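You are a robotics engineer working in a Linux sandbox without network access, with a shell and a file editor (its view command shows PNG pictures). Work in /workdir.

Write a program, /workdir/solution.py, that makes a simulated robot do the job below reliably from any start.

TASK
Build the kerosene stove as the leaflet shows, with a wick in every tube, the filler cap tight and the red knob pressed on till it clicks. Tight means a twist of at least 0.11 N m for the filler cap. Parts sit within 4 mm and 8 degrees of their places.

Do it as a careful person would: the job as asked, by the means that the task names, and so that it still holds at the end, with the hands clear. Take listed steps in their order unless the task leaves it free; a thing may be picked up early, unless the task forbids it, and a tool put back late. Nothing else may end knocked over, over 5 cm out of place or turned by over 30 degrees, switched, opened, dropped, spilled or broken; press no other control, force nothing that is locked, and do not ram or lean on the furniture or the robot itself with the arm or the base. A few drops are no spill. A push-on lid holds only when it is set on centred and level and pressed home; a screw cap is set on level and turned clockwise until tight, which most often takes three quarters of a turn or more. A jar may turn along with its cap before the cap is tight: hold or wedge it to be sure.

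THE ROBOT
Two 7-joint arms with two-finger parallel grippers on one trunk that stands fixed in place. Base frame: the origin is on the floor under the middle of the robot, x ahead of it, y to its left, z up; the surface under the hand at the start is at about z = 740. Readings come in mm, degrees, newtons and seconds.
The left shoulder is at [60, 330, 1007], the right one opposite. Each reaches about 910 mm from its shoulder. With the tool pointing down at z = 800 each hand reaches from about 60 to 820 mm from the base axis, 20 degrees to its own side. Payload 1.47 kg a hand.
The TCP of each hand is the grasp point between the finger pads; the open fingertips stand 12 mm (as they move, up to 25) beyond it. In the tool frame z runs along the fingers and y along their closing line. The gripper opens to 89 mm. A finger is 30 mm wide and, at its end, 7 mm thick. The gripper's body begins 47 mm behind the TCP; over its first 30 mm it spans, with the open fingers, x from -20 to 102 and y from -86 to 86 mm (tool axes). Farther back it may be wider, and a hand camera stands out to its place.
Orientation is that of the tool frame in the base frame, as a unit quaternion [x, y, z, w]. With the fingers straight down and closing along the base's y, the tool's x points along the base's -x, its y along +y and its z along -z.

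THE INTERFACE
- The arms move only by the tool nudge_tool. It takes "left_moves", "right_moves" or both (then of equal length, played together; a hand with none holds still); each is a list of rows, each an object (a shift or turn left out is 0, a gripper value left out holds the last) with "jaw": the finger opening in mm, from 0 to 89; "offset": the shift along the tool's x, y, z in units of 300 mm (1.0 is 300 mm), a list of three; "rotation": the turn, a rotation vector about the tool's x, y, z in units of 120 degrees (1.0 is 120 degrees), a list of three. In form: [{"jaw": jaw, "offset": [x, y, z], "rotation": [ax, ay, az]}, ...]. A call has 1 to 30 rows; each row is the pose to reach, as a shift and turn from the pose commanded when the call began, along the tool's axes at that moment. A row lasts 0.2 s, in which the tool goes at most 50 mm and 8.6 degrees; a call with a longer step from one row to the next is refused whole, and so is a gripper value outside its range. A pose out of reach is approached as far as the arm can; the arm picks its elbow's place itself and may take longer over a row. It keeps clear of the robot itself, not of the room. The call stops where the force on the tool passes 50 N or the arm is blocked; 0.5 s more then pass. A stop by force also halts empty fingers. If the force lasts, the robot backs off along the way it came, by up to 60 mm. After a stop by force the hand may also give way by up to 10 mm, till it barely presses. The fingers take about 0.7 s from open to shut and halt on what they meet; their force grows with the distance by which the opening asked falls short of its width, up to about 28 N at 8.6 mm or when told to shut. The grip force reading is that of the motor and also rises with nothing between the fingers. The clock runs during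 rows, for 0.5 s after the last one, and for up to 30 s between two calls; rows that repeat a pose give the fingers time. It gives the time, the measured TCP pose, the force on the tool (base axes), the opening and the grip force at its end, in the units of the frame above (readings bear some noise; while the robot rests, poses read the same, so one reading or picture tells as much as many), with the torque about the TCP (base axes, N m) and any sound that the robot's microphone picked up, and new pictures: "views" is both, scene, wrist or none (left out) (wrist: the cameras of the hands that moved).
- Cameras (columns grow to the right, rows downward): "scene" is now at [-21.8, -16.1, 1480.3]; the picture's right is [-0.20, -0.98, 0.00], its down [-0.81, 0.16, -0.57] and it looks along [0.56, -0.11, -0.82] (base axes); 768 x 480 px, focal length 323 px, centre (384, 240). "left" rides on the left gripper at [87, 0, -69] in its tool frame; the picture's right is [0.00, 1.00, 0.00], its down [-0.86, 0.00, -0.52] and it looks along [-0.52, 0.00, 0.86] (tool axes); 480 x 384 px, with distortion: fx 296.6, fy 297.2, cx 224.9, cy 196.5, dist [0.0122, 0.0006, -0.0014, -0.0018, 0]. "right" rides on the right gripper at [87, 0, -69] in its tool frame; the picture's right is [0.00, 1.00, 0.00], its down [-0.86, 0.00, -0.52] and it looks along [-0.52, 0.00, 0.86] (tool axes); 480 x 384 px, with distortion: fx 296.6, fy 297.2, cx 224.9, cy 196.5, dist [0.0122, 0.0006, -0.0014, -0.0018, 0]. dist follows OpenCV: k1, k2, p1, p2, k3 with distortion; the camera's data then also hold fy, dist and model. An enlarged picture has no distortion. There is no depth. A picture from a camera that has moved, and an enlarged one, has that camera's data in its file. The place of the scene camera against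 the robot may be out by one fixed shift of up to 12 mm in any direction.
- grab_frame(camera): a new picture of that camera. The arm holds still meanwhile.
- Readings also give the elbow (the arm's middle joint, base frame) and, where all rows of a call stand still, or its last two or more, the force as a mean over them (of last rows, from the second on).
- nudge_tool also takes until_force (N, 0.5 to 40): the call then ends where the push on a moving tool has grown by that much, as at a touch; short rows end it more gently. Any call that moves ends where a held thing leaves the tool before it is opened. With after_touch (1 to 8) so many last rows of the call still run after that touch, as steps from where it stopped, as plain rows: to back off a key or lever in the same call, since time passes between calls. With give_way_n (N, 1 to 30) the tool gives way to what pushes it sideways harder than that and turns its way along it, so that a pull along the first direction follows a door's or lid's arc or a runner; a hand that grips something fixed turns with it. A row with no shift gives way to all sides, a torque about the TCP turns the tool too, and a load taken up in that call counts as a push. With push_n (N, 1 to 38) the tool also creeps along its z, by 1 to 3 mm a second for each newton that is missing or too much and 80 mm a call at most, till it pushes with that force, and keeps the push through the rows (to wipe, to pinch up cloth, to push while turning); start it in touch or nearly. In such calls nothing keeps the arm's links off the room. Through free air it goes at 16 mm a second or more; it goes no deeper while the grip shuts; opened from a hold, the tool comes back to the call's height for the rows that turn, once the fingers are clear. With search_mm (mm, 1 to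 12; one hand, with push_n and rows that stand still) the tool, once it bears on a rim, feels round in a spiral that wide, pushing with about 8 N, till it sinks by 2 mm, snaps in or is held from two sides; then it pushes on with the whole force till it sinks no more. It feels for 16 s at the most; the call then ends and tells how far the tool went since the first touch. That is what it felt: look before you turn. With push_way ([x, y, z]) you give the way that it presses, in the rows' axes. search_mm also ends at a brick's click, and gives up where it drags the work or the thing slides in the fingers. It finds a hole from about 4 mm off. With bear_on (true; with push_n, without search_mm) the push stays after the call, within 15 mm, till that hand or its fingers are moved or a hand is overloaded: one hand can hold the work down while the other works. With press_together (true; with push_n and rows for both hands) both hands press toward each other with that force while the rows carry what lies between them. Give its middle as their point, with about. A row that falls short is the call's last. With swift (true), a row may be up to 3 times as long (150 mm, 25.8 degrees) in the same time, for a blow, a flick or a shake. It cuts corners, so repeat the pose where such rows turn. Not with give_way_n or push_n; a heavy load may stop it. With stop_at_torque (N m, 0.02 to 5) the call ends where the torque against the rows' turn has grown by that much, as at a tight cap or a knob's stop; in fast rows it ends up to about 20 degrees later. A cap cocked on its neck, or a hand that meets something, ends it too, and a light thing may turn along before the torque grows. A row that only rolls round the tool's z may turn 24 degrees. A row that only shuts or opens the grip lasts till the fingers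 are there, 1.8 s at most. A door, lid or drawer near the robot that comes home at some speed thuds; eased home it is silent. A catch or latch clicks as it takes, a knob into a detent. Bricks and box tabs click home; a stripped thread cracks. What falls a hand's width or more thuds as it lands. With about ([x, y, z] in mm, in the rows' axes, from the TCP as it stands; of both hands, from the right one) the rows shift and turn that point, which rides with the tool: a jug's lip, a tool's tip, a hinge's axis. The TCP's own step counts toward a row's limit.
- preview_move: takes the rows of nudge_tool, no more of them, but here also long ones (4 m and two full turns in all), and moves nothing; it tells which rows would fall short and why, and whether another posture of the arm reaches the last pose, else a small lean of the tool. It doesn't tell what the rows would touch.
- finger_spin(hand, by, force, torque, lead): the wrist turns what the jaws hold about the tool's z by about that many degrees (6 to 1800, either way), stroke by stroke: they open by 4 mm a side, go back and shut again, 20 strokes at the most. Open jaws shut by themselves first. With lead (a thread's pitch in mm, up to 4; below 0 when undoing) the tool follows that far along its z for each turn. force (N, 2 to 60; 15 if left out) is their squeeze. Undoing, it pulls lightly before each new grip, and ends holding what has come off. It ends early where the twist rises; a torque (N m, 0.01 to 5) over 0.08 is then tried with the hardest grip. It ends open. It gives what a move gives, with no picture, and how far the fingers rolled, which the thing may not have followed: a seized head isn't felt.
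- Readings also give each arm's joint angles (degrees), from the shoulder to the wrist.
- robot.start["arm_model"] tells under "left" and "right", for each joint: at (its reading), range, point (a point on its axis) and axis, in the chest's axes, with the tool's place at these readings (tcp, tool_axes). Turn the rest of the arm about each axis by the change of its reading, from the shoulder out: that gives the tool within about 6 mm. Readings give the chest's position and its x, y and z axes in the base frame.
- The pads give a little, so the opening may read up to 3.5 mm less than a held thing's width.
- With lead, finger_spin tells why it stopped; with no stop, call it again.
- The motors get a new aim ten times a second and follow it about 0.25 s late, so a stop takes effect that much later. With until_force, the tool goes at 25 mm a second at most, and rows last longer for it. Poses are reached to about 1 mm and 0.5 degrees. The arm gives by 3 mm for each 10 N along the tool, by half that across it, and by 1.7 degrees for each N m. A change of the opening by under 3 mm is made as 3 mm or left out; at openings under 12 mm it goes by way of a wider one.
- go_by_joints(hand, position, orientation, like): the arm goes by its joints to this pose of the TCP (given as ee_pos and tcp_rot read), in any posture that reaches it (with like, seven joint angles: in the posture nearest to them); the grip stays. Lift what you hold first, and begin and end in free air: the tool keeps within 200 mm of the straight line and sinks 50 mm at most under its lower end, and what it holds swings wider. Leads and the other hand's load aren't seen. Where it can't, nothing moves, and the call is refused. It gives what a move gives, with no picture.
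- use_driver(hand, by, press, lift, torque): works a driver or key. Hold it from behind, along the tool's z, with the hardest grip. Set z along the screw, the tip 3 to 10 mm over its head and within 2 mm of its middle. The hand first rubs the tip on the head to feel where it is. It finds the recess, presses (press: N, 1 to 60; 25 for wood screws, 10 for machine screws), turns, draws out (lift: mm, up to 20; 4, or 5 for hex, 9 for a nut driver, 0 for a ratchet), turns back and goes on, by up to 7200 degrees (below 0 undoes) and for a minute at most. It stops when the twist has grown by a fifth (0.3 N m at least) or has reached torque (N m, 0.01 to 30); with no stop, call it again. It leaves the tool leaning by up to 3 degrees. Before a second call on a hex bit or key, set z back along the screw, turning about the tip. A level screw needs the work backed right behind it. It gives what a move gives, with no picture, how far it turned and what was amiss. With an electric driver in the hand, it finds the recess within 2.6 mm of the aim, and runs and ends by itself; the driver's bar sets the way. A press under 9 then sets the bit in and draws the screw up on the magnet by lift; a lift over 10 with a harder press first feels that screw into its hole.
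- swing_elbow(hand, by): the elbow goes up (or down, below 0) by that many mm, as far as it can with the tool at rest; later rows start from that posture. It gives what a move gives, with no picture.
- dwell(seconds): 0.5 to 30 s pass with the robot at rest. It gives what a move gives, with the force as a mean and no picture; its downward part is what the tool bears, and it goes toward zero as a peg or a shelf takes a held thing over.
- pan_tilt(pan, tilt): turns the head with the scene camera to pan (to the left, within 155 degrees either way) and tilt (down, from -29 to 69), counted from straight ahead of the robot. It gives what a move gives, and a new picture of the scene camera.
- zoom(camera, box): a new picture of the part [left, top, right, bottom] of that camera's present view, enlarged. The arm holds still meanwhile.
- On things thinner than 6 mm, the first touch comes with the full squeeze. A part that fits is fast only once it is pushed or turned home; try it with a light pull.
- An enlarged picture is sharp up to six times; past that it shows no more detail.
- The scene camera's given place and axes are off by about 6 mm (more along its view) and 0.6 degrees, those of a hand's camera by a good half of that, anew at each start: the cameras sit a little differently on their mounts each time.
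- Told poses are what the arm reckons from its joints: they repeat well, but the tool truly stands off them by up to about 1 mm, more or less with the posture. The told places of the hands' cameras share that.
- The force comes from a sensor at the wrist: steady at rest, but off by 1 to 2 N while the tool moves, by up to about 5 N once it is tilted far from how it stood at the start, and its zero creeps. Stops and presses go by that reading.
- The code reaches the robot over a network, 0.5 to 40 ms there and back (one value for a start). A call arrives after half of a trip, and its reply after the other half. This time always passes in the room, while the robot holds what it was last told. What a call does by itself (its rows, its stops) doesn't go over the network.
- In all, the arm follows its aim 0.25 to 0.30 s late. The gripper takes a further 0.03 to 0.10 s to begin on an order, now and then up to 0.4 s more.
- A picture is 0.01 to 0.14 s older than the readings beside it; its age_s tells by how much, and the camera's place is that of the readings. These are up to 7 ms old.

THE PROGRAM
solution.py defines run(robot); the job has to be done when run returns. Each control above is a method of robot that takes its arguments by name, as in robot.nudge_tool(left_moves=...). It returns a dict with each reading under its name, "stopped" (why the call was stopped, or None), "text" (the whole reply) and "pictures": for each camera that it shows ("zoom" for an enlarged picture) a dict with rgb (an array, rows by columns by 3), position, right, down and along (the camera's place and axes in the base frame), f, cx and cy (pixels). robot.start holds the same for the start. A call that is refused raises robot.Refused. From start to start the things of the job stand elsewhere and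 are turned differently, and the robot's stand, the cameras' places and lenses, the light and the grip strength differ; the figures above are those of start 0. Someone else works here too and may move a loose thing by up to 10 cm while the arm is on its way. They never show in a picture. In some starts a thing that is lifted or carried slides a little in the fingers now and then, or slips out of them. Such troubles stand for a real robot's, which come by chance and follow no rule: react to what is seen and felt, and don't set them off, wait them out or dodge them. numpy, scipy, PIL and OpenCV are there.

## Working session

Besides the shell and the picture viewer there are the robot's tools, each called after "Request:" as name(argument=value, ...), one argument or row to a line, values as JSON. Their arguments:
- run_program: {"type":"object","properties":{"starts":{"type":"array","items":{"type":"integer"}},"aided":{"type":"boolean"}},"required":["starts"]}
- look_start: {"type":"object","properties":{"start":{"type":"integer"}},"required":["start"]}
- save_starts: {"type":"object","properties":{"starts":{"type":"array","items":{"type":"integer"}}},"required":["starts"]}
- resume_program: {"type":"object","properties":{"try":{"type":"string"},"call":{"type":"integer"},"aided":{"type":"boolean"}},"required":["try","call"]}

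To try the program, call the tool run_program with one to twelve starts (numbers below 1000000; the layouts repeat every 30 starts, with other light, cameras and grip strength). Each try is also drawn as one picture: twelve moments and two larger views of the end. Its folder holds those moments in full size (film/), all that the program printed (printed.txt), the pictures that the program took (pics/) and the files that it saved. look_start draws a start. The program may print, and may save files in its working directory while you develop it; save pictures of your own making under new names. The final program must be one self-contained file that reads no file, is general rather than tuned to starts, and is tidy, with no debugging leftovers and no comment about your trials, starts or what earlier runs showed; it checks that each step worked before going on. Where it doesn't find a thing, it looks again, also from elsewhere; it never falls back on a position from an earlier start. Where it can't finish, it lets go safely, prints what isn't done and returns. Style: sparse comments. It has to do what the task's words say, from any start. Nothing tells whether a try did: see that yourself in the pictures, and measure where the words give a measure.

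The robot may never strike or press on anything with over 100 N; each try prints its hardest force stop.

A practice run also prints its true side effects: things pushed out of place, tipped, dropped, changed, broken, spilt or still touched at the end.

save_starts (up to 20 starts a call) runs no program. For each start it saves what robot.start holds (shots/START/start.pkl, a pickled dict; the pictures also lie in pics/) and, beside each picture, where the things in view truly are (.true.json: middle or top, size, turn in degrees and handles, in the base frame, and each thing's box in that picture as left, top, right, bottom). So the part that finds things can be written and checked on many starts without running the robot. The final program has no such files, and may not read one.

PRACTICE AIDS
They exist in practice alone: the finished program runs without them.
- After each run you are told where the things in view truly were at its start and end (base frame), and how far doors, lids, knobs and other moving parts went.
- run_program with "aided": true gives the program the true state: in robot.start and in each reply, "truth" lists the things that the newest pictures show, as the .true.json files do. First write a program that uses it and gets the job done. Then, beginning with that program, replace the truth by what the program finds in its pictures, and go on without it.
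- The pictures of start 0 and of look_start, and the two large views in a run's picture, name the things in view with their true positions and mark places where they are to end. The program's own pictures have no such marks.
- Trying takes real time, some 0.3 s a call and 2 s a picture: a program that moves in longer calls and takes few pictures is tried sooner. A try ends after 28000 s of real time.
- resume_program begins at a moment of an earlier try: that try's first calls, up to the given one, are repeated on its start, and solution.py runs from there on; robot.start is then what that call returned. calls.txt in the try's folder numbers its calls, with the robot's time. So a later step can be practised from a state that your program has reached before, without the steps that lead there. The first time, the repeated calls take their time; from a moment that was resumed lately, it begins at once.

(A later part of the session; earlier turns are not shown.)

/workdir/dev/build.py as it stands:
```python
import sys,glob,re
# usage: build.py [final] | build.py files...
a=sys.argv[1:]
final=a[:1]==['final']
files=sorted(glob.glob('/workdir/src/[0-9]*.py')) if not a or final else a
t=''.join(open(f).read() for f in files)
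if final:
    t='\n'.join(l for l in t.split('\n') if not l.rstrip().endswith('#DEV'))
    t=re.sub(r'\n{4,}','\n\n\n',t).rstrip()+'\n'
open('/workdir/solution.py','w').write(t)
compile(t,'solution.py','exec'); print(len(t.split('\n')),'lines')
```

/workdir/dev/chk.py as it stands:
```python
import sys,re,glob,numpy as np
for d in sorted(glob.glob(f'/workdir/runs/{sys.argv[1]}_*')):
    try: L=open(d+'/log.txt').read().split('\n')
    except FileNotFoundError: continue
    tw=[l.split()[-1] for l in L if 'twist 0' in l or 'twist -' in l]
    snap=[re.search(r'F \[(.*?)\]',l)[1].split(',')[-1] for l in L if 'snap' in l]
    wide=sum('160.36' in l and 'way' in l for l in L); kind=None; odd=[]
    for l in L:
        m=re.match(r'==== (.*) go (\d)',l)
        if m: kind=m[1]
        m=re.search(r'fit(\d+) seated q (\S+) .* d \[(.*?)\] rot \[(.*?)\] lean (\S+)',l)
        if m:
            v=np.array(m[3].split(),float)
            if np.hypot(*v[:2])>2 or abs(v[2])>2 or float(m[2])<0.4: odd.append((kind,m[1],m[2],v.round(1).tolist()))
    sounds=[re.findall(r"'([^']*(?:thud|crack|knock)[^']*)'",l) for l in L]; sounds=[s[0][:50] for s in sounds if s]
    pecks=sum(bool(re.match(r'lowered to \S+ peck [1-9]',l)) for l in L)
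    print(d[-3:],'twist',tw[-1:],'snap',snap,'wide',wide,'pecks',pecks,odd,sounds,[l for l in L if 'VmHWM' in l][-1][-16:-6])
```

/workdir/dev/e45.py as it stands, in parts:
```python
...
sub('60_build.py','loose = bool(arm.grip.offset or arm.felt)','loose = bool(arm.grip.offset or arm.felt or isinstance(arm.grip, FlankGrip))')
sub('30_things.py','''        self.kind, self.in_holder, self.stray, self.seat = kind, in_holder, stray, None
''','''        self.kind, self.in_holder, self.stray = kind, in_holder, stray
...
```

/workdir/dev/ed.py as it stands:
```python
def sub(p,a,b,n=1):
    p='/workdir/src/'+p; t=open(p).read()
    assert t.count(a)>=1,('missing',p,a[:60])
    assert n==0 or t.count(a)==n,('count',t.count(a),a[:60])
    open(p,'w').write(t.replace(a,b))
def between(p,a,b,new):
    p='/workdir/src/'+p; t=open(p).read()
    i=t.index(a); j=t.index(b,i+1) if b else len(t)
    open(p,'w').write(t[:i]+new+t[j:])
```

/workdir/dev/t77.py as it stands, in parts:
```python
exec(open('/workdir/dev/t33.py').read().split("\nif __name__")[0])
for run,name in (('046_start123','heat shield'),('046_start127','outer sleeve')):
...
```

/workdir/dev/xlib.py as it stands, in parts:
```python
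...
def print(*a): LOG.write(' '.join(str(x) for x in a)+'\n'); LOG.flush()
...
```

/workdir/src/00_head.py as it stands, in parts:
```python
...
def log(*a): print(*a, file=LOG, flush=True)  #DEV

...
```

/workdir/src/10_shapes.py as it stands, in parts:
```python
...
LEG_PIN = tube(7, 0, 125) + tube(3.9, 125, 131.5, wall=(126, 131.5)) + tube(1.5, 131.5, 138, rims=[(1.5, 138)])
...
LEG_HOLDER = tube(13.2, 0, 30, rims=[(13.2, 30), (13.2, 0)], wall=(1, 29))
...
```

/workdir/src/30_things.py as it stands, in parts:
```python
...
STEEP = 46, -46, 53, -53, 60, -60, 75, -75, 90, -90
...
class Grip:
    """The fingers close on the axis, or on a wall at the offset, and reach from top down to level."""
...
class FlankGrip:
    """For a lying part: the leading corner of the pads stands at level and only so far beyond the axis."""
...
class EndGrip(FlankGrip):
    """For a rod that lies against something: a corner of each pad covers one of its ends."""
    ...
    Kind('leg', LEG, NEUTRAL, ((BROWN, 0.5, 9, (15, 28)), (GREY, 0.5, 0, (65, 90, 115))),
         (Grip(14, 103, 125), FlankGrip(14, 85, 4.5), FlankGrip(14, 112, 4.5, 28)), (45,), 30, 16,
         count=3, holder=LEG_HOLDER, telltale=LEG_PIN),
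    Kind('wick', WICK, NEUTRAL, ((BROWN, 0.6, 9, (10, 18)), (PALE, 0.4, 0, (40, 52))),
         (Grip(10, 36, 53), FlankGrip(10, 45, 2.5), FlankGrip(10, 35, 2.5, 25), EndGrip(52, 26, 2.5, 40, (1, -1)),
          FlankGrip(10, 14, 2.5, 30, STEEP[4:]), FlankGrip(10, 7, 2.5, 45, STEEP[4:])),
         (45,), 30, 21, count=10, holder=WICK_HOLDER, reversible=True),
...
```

```bash
cd /workdir; cat > /tmp/e.py <<'E'
import sys; sys.path.insert(0,'/workdir/dev')
from ed import *
sub('30_things.py','''         (Grip(14, 103, 125), FlankGrip(14, 85, 4.5), FlankGrip(14, 112, 4.5, 28)), (45,), 30, 16,
         count=3, holder=LEG_HOLDER, telltale=LEG_PIN),''','''         (Grip(14, 96, 125), Grip(14, 103, 125, cost=8), FlankGrip(14, 85, 4.5), FlankGrip(14, 112, 4.5, 28)),
         (45,), 30, 16, count=3, holder=LEG_HOLDER, telltale=LEG_PIN),''')
sub('30_things.py','''         (Grip(10, 36, 53), FlankGrip(10, 45, 2.5), FlankGrip(10, 35, 2.5, 25), EndGrip(52, 26, 2.5, 40, (1, -1)),
          FlankGrip(10, 14, 2.5, 30, STEEP[4:]), FlankGrip(10, 7, 2.5, 45, STEEP[4:])),''','''         (Grip(10, 29, 53), Grip(10, 36, 53, cost=8), FlankGrip(10, 45, 2.5), FlankGrip(10, 35, 2.5, 25),
          EndGrip(52, 26, 2.5, 40, (1, -1)), FlankGrip(10, 14, 2.5, 30, STEEP[4:]),
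          FlankGrip(10, 7, 2.5, 45, STEEP[4:])),''')
E
python3 /tmp/e.py; python3 dev/build.py; cat > dev/wst.py <<'E'
import glob,re,sys,numpy as np,collections
for b in sys.argv[1:]:
    S=collections.defaultdict(lambda:collections.defaultdict(list))
    for d in sorted(glob.glob(f'/workdir/runs/{b}_start*')):
        step=None
        for l in open(d+'/log.txt'):
            if l.startswith('===='): step=l[5:].split(' go')[0]
            s=S[step]
            m=re.match(r'\s+fit\d+ held q ([\d.]+).* d \[(.*?)\] rot \[(.*?)\]',l)
            if m: s['held'].append(float(m[1])); s['dxy'].append(np.hypot(*map(float,m[2].split()[:2]))); s['dz'].append(abs(float(m[2].split()[2])))
            m=re.match(r'\s+fit\d+ seated q ([\d.]+)',l)
            if m: s['seated'].append(float(m[1]))
            m=re.match(r'lowered to ([-\d.]+) peck (\d+)',l)
            if m: s['low'].append(float(m[1])); s['peck'].append(int(m[2]))
            m=re.match(r'plan .* level ([\d.]+)',l)
            if m: s['level'].append(m[1])
            m=re.match(r'spin cost .* rise ([\d.]+)',l)
            if m: s['rise'].append(m[1])
    for k in('wick','leg'):
        s=S[k]; P=lambda v,q:np.percentile(s[v],q).round(2).tolist()
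        print(b,k,'n',len(s['held']),'held',P('held',[0,5,50]),'dxy',P('dxy',[50,95,100]),'dz',P('dz',[50,95,100]),'seated',len(s['seated']),P('seated',[0,5,50]),'pecks',sum(p>0 for p in s['peck']),'low',P('low',[50,95,100]),dict(collections.Counter(s['level'])),dict(collections.Counter(s['rise'])))
E
python3 dev/wst.py 042 044
```

```text
2467 lines
042 wick n 102 held [0.45, 0.52, 0.62] dxy [0.82, 1.69, 3.19] dz [0.38, 1.45, 2.02] seated 101 [0.3, 0.47, 0.58] pecks 0 low [0.1, 14.01, 20.2] {'36': 102} {'0.0': 91, '14.25': 4, '9.5': 4, '19.0': 2}
042 leg n 32 held [0.64, 0.66, 0.78] dxy [0.8, 1.67, 2.31] dz [0.38, 1.18, 1.25] seated 30 [0.46, 0.64, 0.78] pecks 0 low [-0.1, 13.26, 14.9] {'103': 30} {'0.0': 25, '4.666666666666667': 2, '14.0': 3}
044 wick n 103 held [0.46, 0.51, 0.63] dxy [0.85, 1.77, 2.1] dz [0.44, 1.46, 3.65] seated 100 [0.38, 0.47, 0.57] pecks 0 low [0.3, 1.21, 17.6] {'36': 100} {'0.0': 99, '4.75': 1}
044 leg n 34 held [0.42, 0.51, 0.78] dxy [0.76, 3.23, 9.08] dz [0.5, 6.21, 15.41] seated 33 [0.07, 0.1, 0.78] pecks 0 low [0.2, 0.9, 1.7] {'103': 30, '85': 1} {'0.0': 31}
```

Request:
run_program(
  starts=[258,259,260,261,262,263,264,265,266,267],
)

```text
start 258: the program ran to its end; ended at 1044 s after 633 calls; force stops 0; side effects: none; picture: runs/051_start258/film.png
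truly, at the start (base frame, mm): stove tank middle [458.0, 74.0, 790.0], turned -92.0 degrees; wick middle [239.0, 341.0, 776.0], turned -92.0 degrees; wick middle [238.0, 302.0, 776.0], turned -92.0 degrees; wick middle [283.0, 420.0, 776.0], turned -92.0 degrees; wick middle [282.0, 380.0, 776.0], turned -92.0 degrees; wick middle [281.0, 340.0, 776.0], turned -92.0 degrees; wick middle [280.0, 300.0, 776.0], turned -92.0 degrees; inner sleeve middle [512.0, -109.0, 791.0], turned 22.0 degrees; outer sleeve middle [241.0, -241.0, 799.0], turned 5.0 degrees; heat shield middle [429.0, -344.0, 806.0], turned 131.0 degrees; flame spreader middle [416.0, -180.0, 762.0], turned 14.0 degrees; stove leg middle [250.0, -130.0, 818.0], turned -90.0 degrees; stove leg middle [295.0, -130.0, 818.0], turned -90.0 degrees; stove leg middle [340.0, -130.0, 818.0], turned -90.0 degrees; pot ring middle [453.0, 423.0, 762.0], turned -178.0 degrees; filler cap middle [472.0, 224.0, 757.0], turned -13.0 degrees
truly, at the end (base frame, mm): stove tank middle [458.0, 74.0, 790.0], turned -92.0 degrees; wick middle [473.0, 116.0, 838.0], turned -121.0 degrees; wick middle [493.0, 47.0, 838.0], turned -144.0 degrees; wick middle [471.0, 32.0, 838.0], turned -117.0 degrees; inner sleeve middle [458.0, 74.0, 853.0], turned 40.0 degrees; outer sleeve middle [458.0, 75.0, 853.0], turned 63.0 degrees; heat shield middle [457.0, 74.0, 852.0], turned 179.0 degrees; flame spreader middle [458.0, 74.0, 901.0], turned 37.0 degrees; stove leg middle [408.0, -7.0, 864.0], turned -77.0 degrees; stove leg middle [413.0, 158.0, 864.0], turned -91.0 degrees; stove leg middle [553.0, 72.0, 864.0], turned -82.0 degrees; pot ring middle [457.0, 74.0, 933.0], turned 148.0 degrees; filler cap middle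 [503.0, -8.0, 810.0], turned -26.0 degrees; wick knob middle [364.0, 77.0, 817.0], turned -98.0 degrees; wick board middle [379.0, 357.0, 753.0], turned -92.0 degrees; burner board middle [385.0, -235.0, 759.0], turned -90.0 degrees
The stove is built.

start 259: the program ran to its end; ended at 1046 s after 642 calls; force stops 0; side effects: none; picture: runs/051_start259/film.png
truly, at the start (base frame, mm): stove tank middle [531.0, 7.0, 790.0], turned 15.0 degrees; wick middle [395.0, 405.0, 776.0], turned -90.0 degrees; wick middle [395.0, 365.0, 776.0], turned -90.0 degrees; wick middle [395.0, 325.0, 776.0], turned -90.0 degrees; wick middle [395.0, 285.0, 776.0], turned -90.0 degrees; wick middle [395.0, 245.0, 776.0], turned -90.0 degrees; wick middle [437.0, 405.0, 776.0], turned -90.0 degrees; wick middle [437.0, 365.0, 776.0], turned -90.0 degrees; wick middle [437.0, 325.0, 776.0], turned -90.0 degrees; wick middle [437.0, 285.0, 776.0], turned -90.0 degrees; wick middle [437.0, 245.0, 776.0], turned -90.0 degrees; inner sleeve middle [772.0, -154.0, 782.0], turned 60.0 degrees; outer sleeve middle [441.0, -447.0, 797.0], turned -64.0 degrees; heat shield middle [637.0, -358.0, 806.0], turned 16.0 degrees; flame spreader middle [563.0, -190.0, 762.0], turned -90.0 degrees; stove leg middle [400.0, -180.0, 818.0], turned -90.0 degrees
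truly, at the end (base frame, mm): stove tank middle [530.0, 8.0, 790.0], turned 15.0 degrees; wick middle [546.0, 49.0, 838.0], turned -116.0 degrees; inner sleeve middle [531.0, 8.0, 853.0], turned 79.0 degrees; outer sleeve middle [530.0, 9.0, 853.0], turned 6.0 degrees; heat shield middle [530.0, 9.0, 852.0], turned 50.0 degrees; flame spreader middle [530.0, 8.0, 901.0], turned -70.0 degrees; stove leg middle [464.0, -60.0, 864.0], turned -75.0 degrees; stove leg middle [505.0, 100.0, 864.0], turned -48.0 degrees; stove leg middle [622.0, -16.0, 864.0], turned -84.0 degrees; pot ring middle [531.0, 8.0, 933.0], turned -104.0 degrees; wick knob middle [555.0, -82.0, 817.0], turned -131.0 degrees
The stove is built.

start 260: the program ran to its end; ended at 1098 s after 657 calls; force stops 0; side effects: none; picture: runs/051_start260/film.png
truly, at the start (base frame, mm): stove tank middle [410.0, 67.0, 790.0], turned -90.0 degrees; wick middle [255.0, 468.0, 776.0], turned -97.0 degrees; wick middle [251.0, 428.0, 776.0], turned -97.0 degrees; wick middle [246.0, 388.0, 776.0], turned -97.0 degrees; wick middle [242.0, 348.0, 776.0], turned -97.0 degrees; wick middle [237.0, 309.0, 776.0], turned -97.0 degrees; wick middle [297.0, 463.0, 776.0], turned -97.0 degrees; wick middle [293.0, 423.0, 776.0], turned -97.0 degrees; wick middle [288.0, 383.0, 776.0], turned -97.0 degrees; wick middle [283.0, 344.0, 776.0], turned -97.0 degrees; wick middle [279.0, 304.0, 776.0], turned -97.0 degrees; inner sleeve middle [577.0, 1.0, 782.0], turned 166.0 degrees; outer sleeve middle [256.0, -289.0, 799.0], turned -177.0 degrees; heat shield middle [499.0, -357.0, 805.0], turned -128.0 degrees; flame spreader middle [413.0, -140.0, 762.0], turned -90.0 degrees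; stove leg middle [250.0, -130.0, 818.0], turned -90.0 degrees
truly, at the end (base frame, mm): stove tank middle [411.0, 67.0, 790.0], turned -90.0 degrees; wick middle [424.0, 24.0, 838.0], turned -101.0 degrees; wick middle [425.0, 109.0, 838.0], turned -140.0 degrees; inner sleeve middle [411.0, 66.0, 853.0], turned 161.0 degrees; outer sleeve middle [411.0, 68.0, 853.0], turned -137.0 degrees; heat shield middle [410.0, 66.0, 852.0], turned -78.0 degrees; flame spreader middle [411.0, 67.0, 901.0], turned -70.0 degrees; stove leg middle [363.0, 149.0, 864.0], turned -79.0 degrees; stove leg middle [363.0, -16.0, 864.0], turned -79.0 degrees; stove leg middle [506.0, 67.0, 864.0], turned -79.0 degrees; pot ring middle [411.0, 67.0, 933.0], turned -89.0 degrees; filler cap middle [458.0, -15.0, 810.0], turned 139.0 degrees; wick knob middle [317.0, 67.0, 817.0], turned -23.0 degrees; wick board middle [383.0, 352.0, 753.0], turned -96.0 degrees; burner board middle [385.0, -235.0, 759.0], turned -90.0 degrees
The stove is built.

start 261: the program ran to its end; ended at 1022 s after 633 calls; force stops 0; side effects: none; picture: runs/051_start261/film.png
truly, at the start (base frame, mm): stove tank middle [468.0, -29.0, 790.0], turned -90.0 degrees; wick middle [308.0, 362.0, 776.0], turned -91.0 degrees; wick middle [307.0, 322.0, 776.0], turned -91.0 degrees; wick middle [306.0, 282.0, 776.0], turned -91.0 degrees; wick middle [305.0, 242.0, 776.0], turned -91.0 degrees; wick middle [304.0, 202.0, 776.0], turned -91.0 degrees; wick middle [350.0, 361.0, 776.0], turned -91.0 degrees; wick middle [349.0, 321.0, 776.0], turned -91.0 degrees; wick middle [348.0, 281.0, 776.0], turned -91.0 degrees; wick middle [347.0, 241.0, 776.0], turned -91.0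 degrees; wick middle [346.0, 201.0, 776.0], turned -91.0 degrees; inner sleeve middle [559.0, -262.0, 791.0], turned -90.0 degrees; outer sleeve middle [294.0, -386.0, 799.0], turned 27.0 degrees; heat shield middle [531.0, -423.0, 806.0], turned 75.0 degrees; flame spreader middle [466.0, -253.0, 762.0], turned 32.0 degrees; stove leg middle [295.0, -225.0, 818.0], turned -89.0 degrees
truly, at the end (base frame, mm): stove tank middle [469.0, -30.0, 790.0], turned -90.0 degrees; wick middle [483.0, 11.0, 838.0], turned -99.0 degrees; wick middle [433.0, -56.0, 838.0], turned -141.0 degrees; wick middle [454.0, -72.0, 838.0], turned -135.0 degrees; wick middle [482.0, -73.0, 838.0], turned -122.0 degrees; wick middle [504.0, -56.0, 838.0], turned -118.0 degrees; wick middle [512.0, -31.0, 838.0], turned -104.0 degrees; inner sleeve middle [469.0, -30.0, 853.0], turned -60.0 degrees; outer sleeve middle [469.0, -30.0, 853.0], turned 127.0 degrees; heat shield middle [468.0, -31.0, 852.0], turned 124.0 degrees; flame spreader middle [470.0, -30.0, 901.0], turned 57.0 degrees; stove leg middle [421.0, 53.0, 864.0], turned -70.0 degrees; stove leg middle [421.0, -112.0, 864.0], turned -84.0 degrees; stove leg middle [564.0, -31.0, 864.0], turned -79.0 degrees; pot ring middle [468.0, -30.0, 933.0], turned -91.0 degrees; filler cap middle [515.0, -112.0, 810.0], turned 111.0 degrees
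The stove is built.

start 262: the program ran to its end; ended at 1190 s after 713 calls; force stops 0; side effects: none; picture: runs/051_start262/film.png
truly, at the start (base frame, mm): stove tank middle [526.0, 48.0, 790.0], turned -83.0 degrees; wick middle [418.0, 454.0, 776.0], turned -90.0 degrees; wick middle [418.0, 414.0, 776.0], turned -90.0 degrees; wick middle [418.0, 374.0, 776.0], turned -90.0 degrees; wick middle [418.0, 334.0, 776.0], turned -90.0 degrees; wick middle [418.0, 294.0, 776.0], turned -90.0 degrees; wick middle [460.0, 454.0, 776.0], turned -90.0 degrees; wick middle [460.0, 414.0, 776.0], turned -90.0 degrees; wick middle [460.0, 374.0, 776.0], turned -90.0 degrees; wick middle [460.0, 334.0, 776.0], turned -90.0 degrees; wick middle [460.0, 294.0, 776.0], turned -90.0 degrees; inner sleeve middle [735.0, -29.0, 782.0], turned -130.0 degrees; outer sleeve middle [433.0, -386.0, 798.0], turned -3.0 degrees; heat shield middle [654.0, -350.0, 805.0], turned -163.0 degrees; flame spreader middle [563.0, -140.0, 762.0], turned -90.0 degrees; stove leg middle [400.0, -130.0, 818.0], turned -90.0 degrees
truly, at the end (base frame, mm): stove tank middle [526.0, 48.0, 790.0], turned -83.0 degrees; wick middle [482.0, 43.0, 838.0], turned -140.0 degrees; wick middle [493.0, 18.0, 838.0], turned -142.0 degrees; wick middle [517.0, 5.0, 838.0], turned -121.0 degrees; wick middle [544.0, 8.0, 838.0], turned -123.0 degrees; wick middle [564.0, 27.0, 838.0], turned -115.0 degrees; wick middle [487.0, 70.0, 838.0], turned -135.0 degrees; wick middle [507.0, 89.0, 838.0], turned -124.0 degrees; wick middle [535.0, 91.0, 838.0], turned -119.0 degrees; wick middle [559.0, 78.0, 838.0], turned -108.0 degrees; wick middle [570.0, 53.0, 838.0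], turned -114.0 degrees; inner sleeve middle [525.0, 48.0, 853.0], turned -117.0 degrees; outer sleeve middle [526.0, 49.0, 853.0], turned 49.0 degrees; heat shield middle [525.0, 48.0, 852.0], turned -127.0 degrees; flame spreader middle [525.0, 48.0, 901.0], turned -73.0 degrees; stove leg middle [469.0, 125.0, 864.0], turned -74.0 degrees
Trying again: stopped in row 5 (right hand): the held thing left the tool; the commanded pose is now the measured one.
Trying again: the inner sleeve slipped out of the fingers.
The stove is built.

start 263: the program ran to its end; ended at 1181 s after 728 calls; force stops 0; side effects: none; picture: runs/051_start263/film.png
truly, at the start (base frame, mm): stove tank middle [505.0, 125.0, 790.0], turned -90.0 degrees; wick middle [295.0, 425.0, 776.0], turned -90.0 degrees; wick middle [295.0, 385.0, 776.0], turned -90.0 degrees; wick middle [295.0, 345.0, 776.0], turned -90.0 degrees; wick middle [337.0, 505.0, 776.0], turned -90.0 degrees; wick middle [337.0, 465.0, 776.0], turned -90.0 degrees; wick middle [337.0, 425.0, 776.0], turned -90.0 degrees; wick middle [337.0, 385.0, 776.0], turned -90.0 degrees; wick middle [337.0, 345.0, 776.0], turned -90.0 degrees; inner sleeve middle [692.0, -36.0, 782.0], turned -11.0 degrees; outer sleeve middle [286.0, -266.0, 799.0], turned -27.0 degrees; heat shield middle [554.0, -312.0, 804.0], turned -150.0 degrees; flame spreader middle [456.0, -94.0, 762.0], turned -90.0 degrees; stove leg middle [293.0, -84.0, 818.0], turned -90.0 degrees; stove leg middle [338.0, -84.0, 818.0], turned -90.0 degrees; stove leg middle [383.0, -84.0, 818.0], turned -90.0 degrees
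truly, at the end (base frame, mm): stove tank middle [505.0, 126.0, 790.0], turned -90.0 degrees; wick middle [541.0, 100.0, 838.0], turned -73.0 degrees; wick middle [470.0, 151.0, 838.0], turned -140.0 degrees; wick middle [491.0, 167.0, 838.0], turned -129.0 degrees; wick middle [519.0, 167.0, 838.0], turned -130.0 degrees; wick middle [541.0, 152.0, 838.0], turned -115.0 degrees; wick middle [549.0, 125.0, 838.0], turned -117.0 degrees; inner sleeve middle [506.0, 126.0, 853.0], turned -10.0 degrees; outer sleeve middle [506.0, 126.0, 853.0], turned 49.0 degrees; heat shield middle [504.0, 125.0, 852.0], turned -110.0 degrees; flame spreader middle [507.0, 125.0, 901.0], turned -68.0 degrees; stove leg middle [457.0, 208.0, 864.0], turned -50.0 degrees; stove leg middle [457.0, 43.0, 864.0], turned -70.0 degrees; stove leg middle [600.0, 125.0, 864.0], turned -60.0 degrees; pot ring middle [505.0, 125.0, 933.0], turned 150.0 degrees; filler cap middle [552.0, 44.0, 810.0], turned -145.0 degrees
Trying again: the inner sleeve slipped out of the fingers.
Trying again: the heat shield slipped out of the fingers.
The stove is built.

start 264: the program ran to its end; ended at 1026 s after 635 calls; force stops 0; side effects: none; picture: runs/051_start264/film.png
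truly, at the start (base frame, mm): stove tank middle [486.0, -95.0, 790.0], turned -100.0 degrees; wick middle [367.0, 314.0, 776.0], turned -94.0 degrees; wick middle [364.0, 274.0, 776.0], turned -94.0 degrees; wick middle [361.0, 234.0, 776.0], turned -94.0 degrees; wick middle [359.0, 194.0, 776.0], turned -94.0 degrees; wick middle [356.0, 154.0, 776.0], turned -94.0 degrees; wick middle [409.0, 311.0, 776.0], turned -94.0 degrees; wick middle [406.0, 271.0, 776.0], turned -94.0 degrees; wick middle [403.0, 231.0, 776.0], turned -94.0 degrees; wick middle [400.0, 191.0, 776.0], turned -94.0 degrees; wick middle [397.0, 151.0, 776.0], turned -94.0 degrees; inner sleeve middle [720.0, -200.0, 782.0], turned -157.0 degrees; outer sleeve middle [357.0, -523.0, 796.0], turned -123.0 degrees; heat shield middle [671.0, -460.0, 804.0], turned -44.0 degrees; flame spreader middle [513.0, -290.0, 762.0], turned -90.0 degrees; stove leg middle [350.0, -280.0, 818.0], turned -90.0 degrees
truly, at the end (base frame, mm): stove tank middle [486.0, -94.0, 790.0], turned -100.0 degrees; wick middle [443.0, -87.0, 838.0], turned -144.0 degrees; wick middle [455.0, -63.0, 838.0], turned -126.0 degrees; wick middle [479.0, -51.0, 838.0], turned -124.0 degrees; wick middle [506.0, -56.0, 838.0], turned -114.0 degrees; wick middle [526.0, -76.0, 838.0], turned -101.0 degrees; wick middle [447.0, -114.0, 838.0], turned -141.0 degrees; wick middle [465.0, -133.0, 838.0], turned -134.0 degrees; wick middle [492.0, -138.0, 838.0], turned -129.0 degrees; wick middle [517.0, -126.0, 838.0], turned -122.0 degrees; wick middle [529.0, -102.0, 838.0], turned -111.0 degrees; inner sleeve middle [486.0, -95.0, 853.0], turned -137.0 degrees; outer sleeve middle [486.0, -94.0, 853.0], turned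 -63.0 degrees; heat shield middle [485.0, -94.0, 852.0], turned -4.0 degrees; flame spreader middle [486.0, -95.0, 901.0], turned -65.0 degrees; stove leg middle [425.0, -167.0, 864.0], turned -75.0 degrees
The stove is built.

start 265: the program ran to its end; ended at 1014 s after 615 calls; force stops 0; side effects: none; picture: runs/051_start265/film.png
truly, at the start (base frame, mm): stove tank middle [484.0, 18.0, 790.0], turned -7.0 degrees; wick middle [295.0, 405.0, 776.0], turned -90.0 degrees; wick middle [295.0, 365.0, 776.0], turned -90.0 degrees; wick middle [295.0, 325.0, 776.0], turned -90.0 degrees; wick middle [295.0, 285.0, 776.0], turned -90.0 degrees; wick middle [295.0, 245.0, 776.0], turned -90.0 degrees; wick middle [337.0, 405.0, 776.0], turned -90.0 degrees; wick middle [337.0, 365.0, 776.0], turned -90.0 degrees; wick middle [337.0, 325.0, 776.0], turned -90.0 degrees; wick middle [337.0, 285.0, 776.0], turned -90.0 degrees; wick middle [337.0, 245.0, 776.0], turned -90.0 degrees; inner sleeve middle [598.0, -162.0, 789.0], turned -114.0 degrees; outer sleeve middle [311.0, -351.0, 799.0], turned 123.0 degrees; heat shield middle [550.0, -395.0, 805.0], turned -60.0 degrees; flame spreader middle [463.0, -190.0, 762.0], turned -90.0 degrees; stove leg middle [300.0, -180.0, 818.0], turned -90.0 degrees
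truly, at the end (base frame, mm): stove tank middle [485.0, 18.0, 790.0], turned -7.0 degrees; wick middle [441.0, 10.0, 838.0], turned -153.0 degrees; wick middle [455.0, -14.0, 838.0], turned -155.0 degrees; wick middle [479.0, -25.0, 838.0], turned -121.0 degrees; wick middle [506.0, -19.0, 838.0], turned -164.0 degrees; wick middle [525.0, -1.0, 838.0], turned -107.0 degrees; wick middle [445.0, 37.0, 838.0], turned -141.0 degrees; wick middle [464.0, 57.0, 838.0], turned -136.0 degrees; wick middle [490.0, 62.0, 838.0], turned -120.0 degrees; wick middle [515.0, 51.0, 838.0], turned -108.0 degrees; wick middle [528.0, 27.0, 838.0], turned -109.0 degrees; inner sleeve middle [485.0, 19.0, 853.0], turned -92.0 degrees; outer sleeve middle [485.0, 18.0, 853.0], turned -133.0 degrees; heat shield middle [484.0, 18.0, 852.0], turned -10.0 degrees; flame spreader middle [486.0, 19.0, 901.0], turned -72.0 degrees; stove leg middle [397.0, -19.0, 864.0], turned -77.0 degrees
The stove is built.

start 266: the program ran to its end; ended at 999 s after 610 calls; force stops 0; side effects: none; picture: runs/051_start266/film.png
truly, at the start (base frame, mm): stove tank middle [427.0, -27.0, 790.0], turned -89.0 degrees; wick middle [315.0, 355.0, 776.0], turned -91.0 degrees; wick middle [314.0, 315.0, 776.0], turned -91.0 degrees; wick middle [314.0, 275.0, 776.0], turned -91.0 degrees; wick middle [313.0, 235.0, 776.0], turned -91.0 degrees; wick middle [313.0, 195.0, 776.0], turned -91.0 degrees; wick middle [357.0, 355.0, 776.0], turned -91.0 degrees; wick middle [356.0, 315.0, 776.0], turned -91.0 degrees; wick middle [356.0, 275.0, 776.0], turned -91.0 degrees; wick middle [355.0, 235.0, 776.0], turned -91.0 degrees; wick middle [355.0, 195.0, 776.0],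 turned -91.0 degrees; inner sleeve middle [579.0, -253.0, 791.0], turned -177.0 degrees; outer sleeve middle [290.0, -487.0, 796.0], turned 119.0 degrees; heat shield middle [540.0, -502.0, 804.0], turned 44.0 degrees; flame spreader middle [463.0, -263.0, 762.0], turned 113.0 degrees; stove leg middle [303.0, -237.0, 818.0], turned -90.0 degrees
truly, at the end (base frame, mm): stove tank middle [428.0, -27.0, 790.0], turned -89.0 degrees; wick middle [442.0, -69.0, 838.0], turned -117.0 degrees; wick middle [414.0, 14.0, 838.0], turned -134.0 degrees; wick middle [440.0, 15.0, 838.0], turned -120.0 degrees; wick middle [463.0, -1.0, 838.0], turned -113.0 degrees; wick middle [472.0, -26.0, 838.0], turned -100.0 degrees; inner sleeve middle [428.0, -27.0, 853.0], turned -145.0 degrees; outer sleeve middle [428.0, -26.0, 853.0], turned -157.0 degrees; heat shield middle [427.0, -28.0, 852.0], turned 104.0 degrees; flame spreader middle [429.0, -28.0, 901.0], turned 144.0 degrees; stove leg middle [379.0, 54.0, 864.0], turned -59.0 degrees; stove leg middle [382.0, -110.0, 864.0], turned -83.0 degrees; stove leg middle [523.0, -25.0, 864.0], turned -69.0 degrees; pot ring middle [429.0, -27.0, 933.0], turned -89.0 degrees; filler cap middle [476.0, -108.0, 810.0], turned -148.0 degrees; wick knob middle [334.0, -29.0, 817.0], turned -149.0 degrees
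The stove is built.

start 267: the program ran to its end; ended at 1004 s after 616 calls; force stops 0; side effects: none; picture: runs/051_start267/film.png
truly, at the start (base frame, mm): stove tank middle [535.0, 65.0, 790.0], turned -97.0 degrees; wick middle [345.0, 455.0, 776.0], turned -90.0 degrees; wick middle [345.0, 415.0, 776.0], turned -90.0 degrees; wick middle [345.0, 375.0, 776.0], turned -90.0 degrees; wick middle [345.0, 335.0, 776.0], turned -90.0 degrees; wick middle [345.0, 295.0, 776.0], turned -90.0 degrees; wick middle [387.0, 455.0, 776.0], turned -90.0 degrees; wick middle [387.0, 415.0, 776.0], turned -90.0 degrees; wick middle [387.0, 375.0, 776.0], turned -90.0 degrees; wick middle [387.0, 335.0, 776.0], turned -90.0 degrees; wick middle [387.0, 295.0, 776.0], turned -90.0 degrees; inner sleeve middle [727.0, -82.0, 782.0], turned -161.0 degrees; outer sleeve middle [354.0, -348.0, 798.0], turned 99.0 degrees; heat shield middle [616.0, -343.0, 803.0], turned -36.0 degrees; flame spreader middle [505.0, -156.0, 762.0], turned -179.0 degrees; stove leg middle [330.0, -121.0, 818.0], turned -88.0 degrees
truly, at the end (base frame, mm): stove tank middle [536.0, 64.0, 790.0], turned -97.0 degrees; wick middle [491.0, 69.0, 838.0], turned -157.0 degrees; wick middle [503.0, 94.0, 838.0], turned -142.0 degrees; wick middle [527.0, 108.0, 838.0], turned -128.0 degrees; wick middle [554.0, 104.0, 838.0], turned -121.0 degrees; wick middle [574.0, 86.0, 838.0], turned -105.0 degrees; wick middle [498.0, 42.0, 838.0], turned -155.0 degrees; wick middle [518.0, 24.0, 838.0], turned -134.0 degrees; wick middle [545.0, 21.0, 838.0], turned -126.0 degrees; wick middle [568.0, 34.0, 838.0], turned -125.0 degrees; wick middle [579.0, 60.0, 838.0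], turned -112.0 degrees; inner sleeve middle [536.0, 64.0, 853.0], turned -142.0 degrees; outer sleeve middle [536.0, 65.0, 853.0], turned 152.0 degrees; heat shield middle [535.0, 64.0, 852.0], turned 8.0 degrees; flame spreader middle [536.0, 64.0, 901.0], turned -160.0 degrees; stove leg middle [479.0, -12.0, 864.0], turned -75.0 degrees
The stove is built.
```

```bash
cd /workdir; python3 dev/wst.py 051; python3 dev/chk.py 051 | tail -30
```

```text
051 wick n 102 held [0.31, 0.5, 0.6] dxy [1.1, 2.17, 2.76] dz [0.39, 1.25, 1.96] seated 100 [0.39, 0.52, 0.63] pecks 10 low [9.4, 28.05, 30.7] {'29': 102} {'4.75': 29, '9.5': 70, '14.25': 1}
051 leg n 34 held [0.66, 0.71, 0.78] dxy [0.74, 1.58, 1.88] dz [0.32, 1.53, 13.34] seated 30 [0.59, 0.67, 0.78] pecks 0 low [-0.2, 12.67, 14.2] {'96': 30} {'0.0': 30, '14.0': 1}
258 twist ['0.193'] snap [' 16.9'] wide 1 pecks 2 [] [] t  275104 
259 twist ['0.181'] snap [' 18.0'] wide 1 pecks 4 [('wick', '71', '0.39', [0.1, 1.4, -0.1])] [] t  276732 
260 twist ['0.267'] snap [' 19.3'] wide 1 pecks 2 [('wick', '90', '0.60', [-0.8, 0.5, -2.7])] [] t  278920 
261 twist ['0.192'] snap [' 18.3'] wide 0 pecks 2 [('leg', '133', '0.76', [2.2, -0.5, 1.0])] [] t  281292 
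262 twist ['0.256'] snap [' 19.1'] wide 1 pecks 1 [] [] t  343984 
263 twist ['0.243'] snap [' 18.9'] wide 2 pecks 0 [] ['heard: thud'] t  371632 
264 twist ['0.244'] snap [' 16.8'] wide 1 pecks 1 [] [] t  287012 
265 twist ['0.303'] snap [' 16.3'] wide 1 pecks 0 [] [] t  284384 
266 twist ['0.344'] snap [' 18.2'] wide 0 pecks 0 [('leg', '130', '0.77', [1.9, -0.7, 0.5])] [] t  284080 
267 twist ['0.258'] snap [' 17.9'] wide 0 pecks 0 [] [] t  274288 
```

```bash
cd /workdir; ls; wc -l src/*.py; python3 dev/wst.py 051; grep -n "Grip(" src/30_things.py
```

```text
dev
log.txt
pics
runs
shots
solution.py
src
src_bak_0545
src_bak_1000
src_bak_1100
src_bak_1320
src_bak_1350
src_bak_1620
start0
view
    89 src/00_head.py
    26 src/05_dev.py
   198 src/10_shapes.py
   337 src/20_vision.py
   454 src/30_things.py
   215 src/40_arm.py
   429 src/50_bench.py
   718 src/60_build.py
  2466 total
051 wick n 102 held [0.31, 0.5, 0.6] dxy [1.1, 2.17, 2.76] dz [0.39, 1.25, 1.96] seated 100 [0.39, 0.52, 0.63] pecks 10 low [9.4, 28.05, 30.7] {'29': 102} {'4.75': 29, '9.5': 70, '14.25': 1}
051 leg n 34 held [0.66, 0.71, 0.78] dxy [0.74, 1.58, 1.88] dz [0.32, 1.53, 13.34] seated 30 [0.59, 0.67, 0.78] pecks 0 low [-0.2, 12.67, 14.2] {'96': 30} {'0.0': 30, '14.0': 1}
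54:class EndGrip(FlankGrip):
121:         (Grip(3.7, 101, 115, 72.3),), (138, 45), 8, 4, reversible=True, tipping=4),
123:         (Grip(4.6, 4.5, 15, 67.5),), (55, 28), 13, 4, tipping=1, period=120),
125:         (Grip(4.5, 82, 100, 56.7),), (130, 72), 8, 4, reversible=True, tipping=5),
127:         (Grip(63, 60, 85), Grip(7, 68, 85, 29, 25), FlankGrip(63, 72, 10)), (70,), 8, 4, reversible=True, tipping=9),
129:         (Grip(17.7, 14, 26),), (23,), 8, 4, tipping=5),
131:         (Grip(14, 96, 125), Grip(14, 103, 125, cost=8), FlankGrip(14, 85, 4.5), FlankGrip(14, 112, 4.5, 28)),
134:         (Grip(10, 29, 53), Grip(10, 36, 53, cost=8), FlankGrip(10, 45, 2.5), FlankGrip(10, 35, 2.5, 25),
135:          EndGrip(52, 26, 2.5, 40, (1, -1)), FlankGrip(10, 14, 2.5, 30, STEEP[4:]),
136:          FlankGrip(10, 7, 2.5, 45, STEEP[4:])),
139:         (Grip(27, 4, 21), Grip(27, 11, 21, cost=10), FlankGrip(27, 18, 10), FlankGrip(27, 25, 10, 25, STEEP),
140:          FlankGrip(27, 25, 6, 35, STEEP[4:])),
143:         (Grip(30, 3, 16), Grip(30, 8, 16, cost=15), FlankGrip(30, 18, 12),
144:          FlankGrip(30, 22, 7, 35, STEEP[4:])),
```

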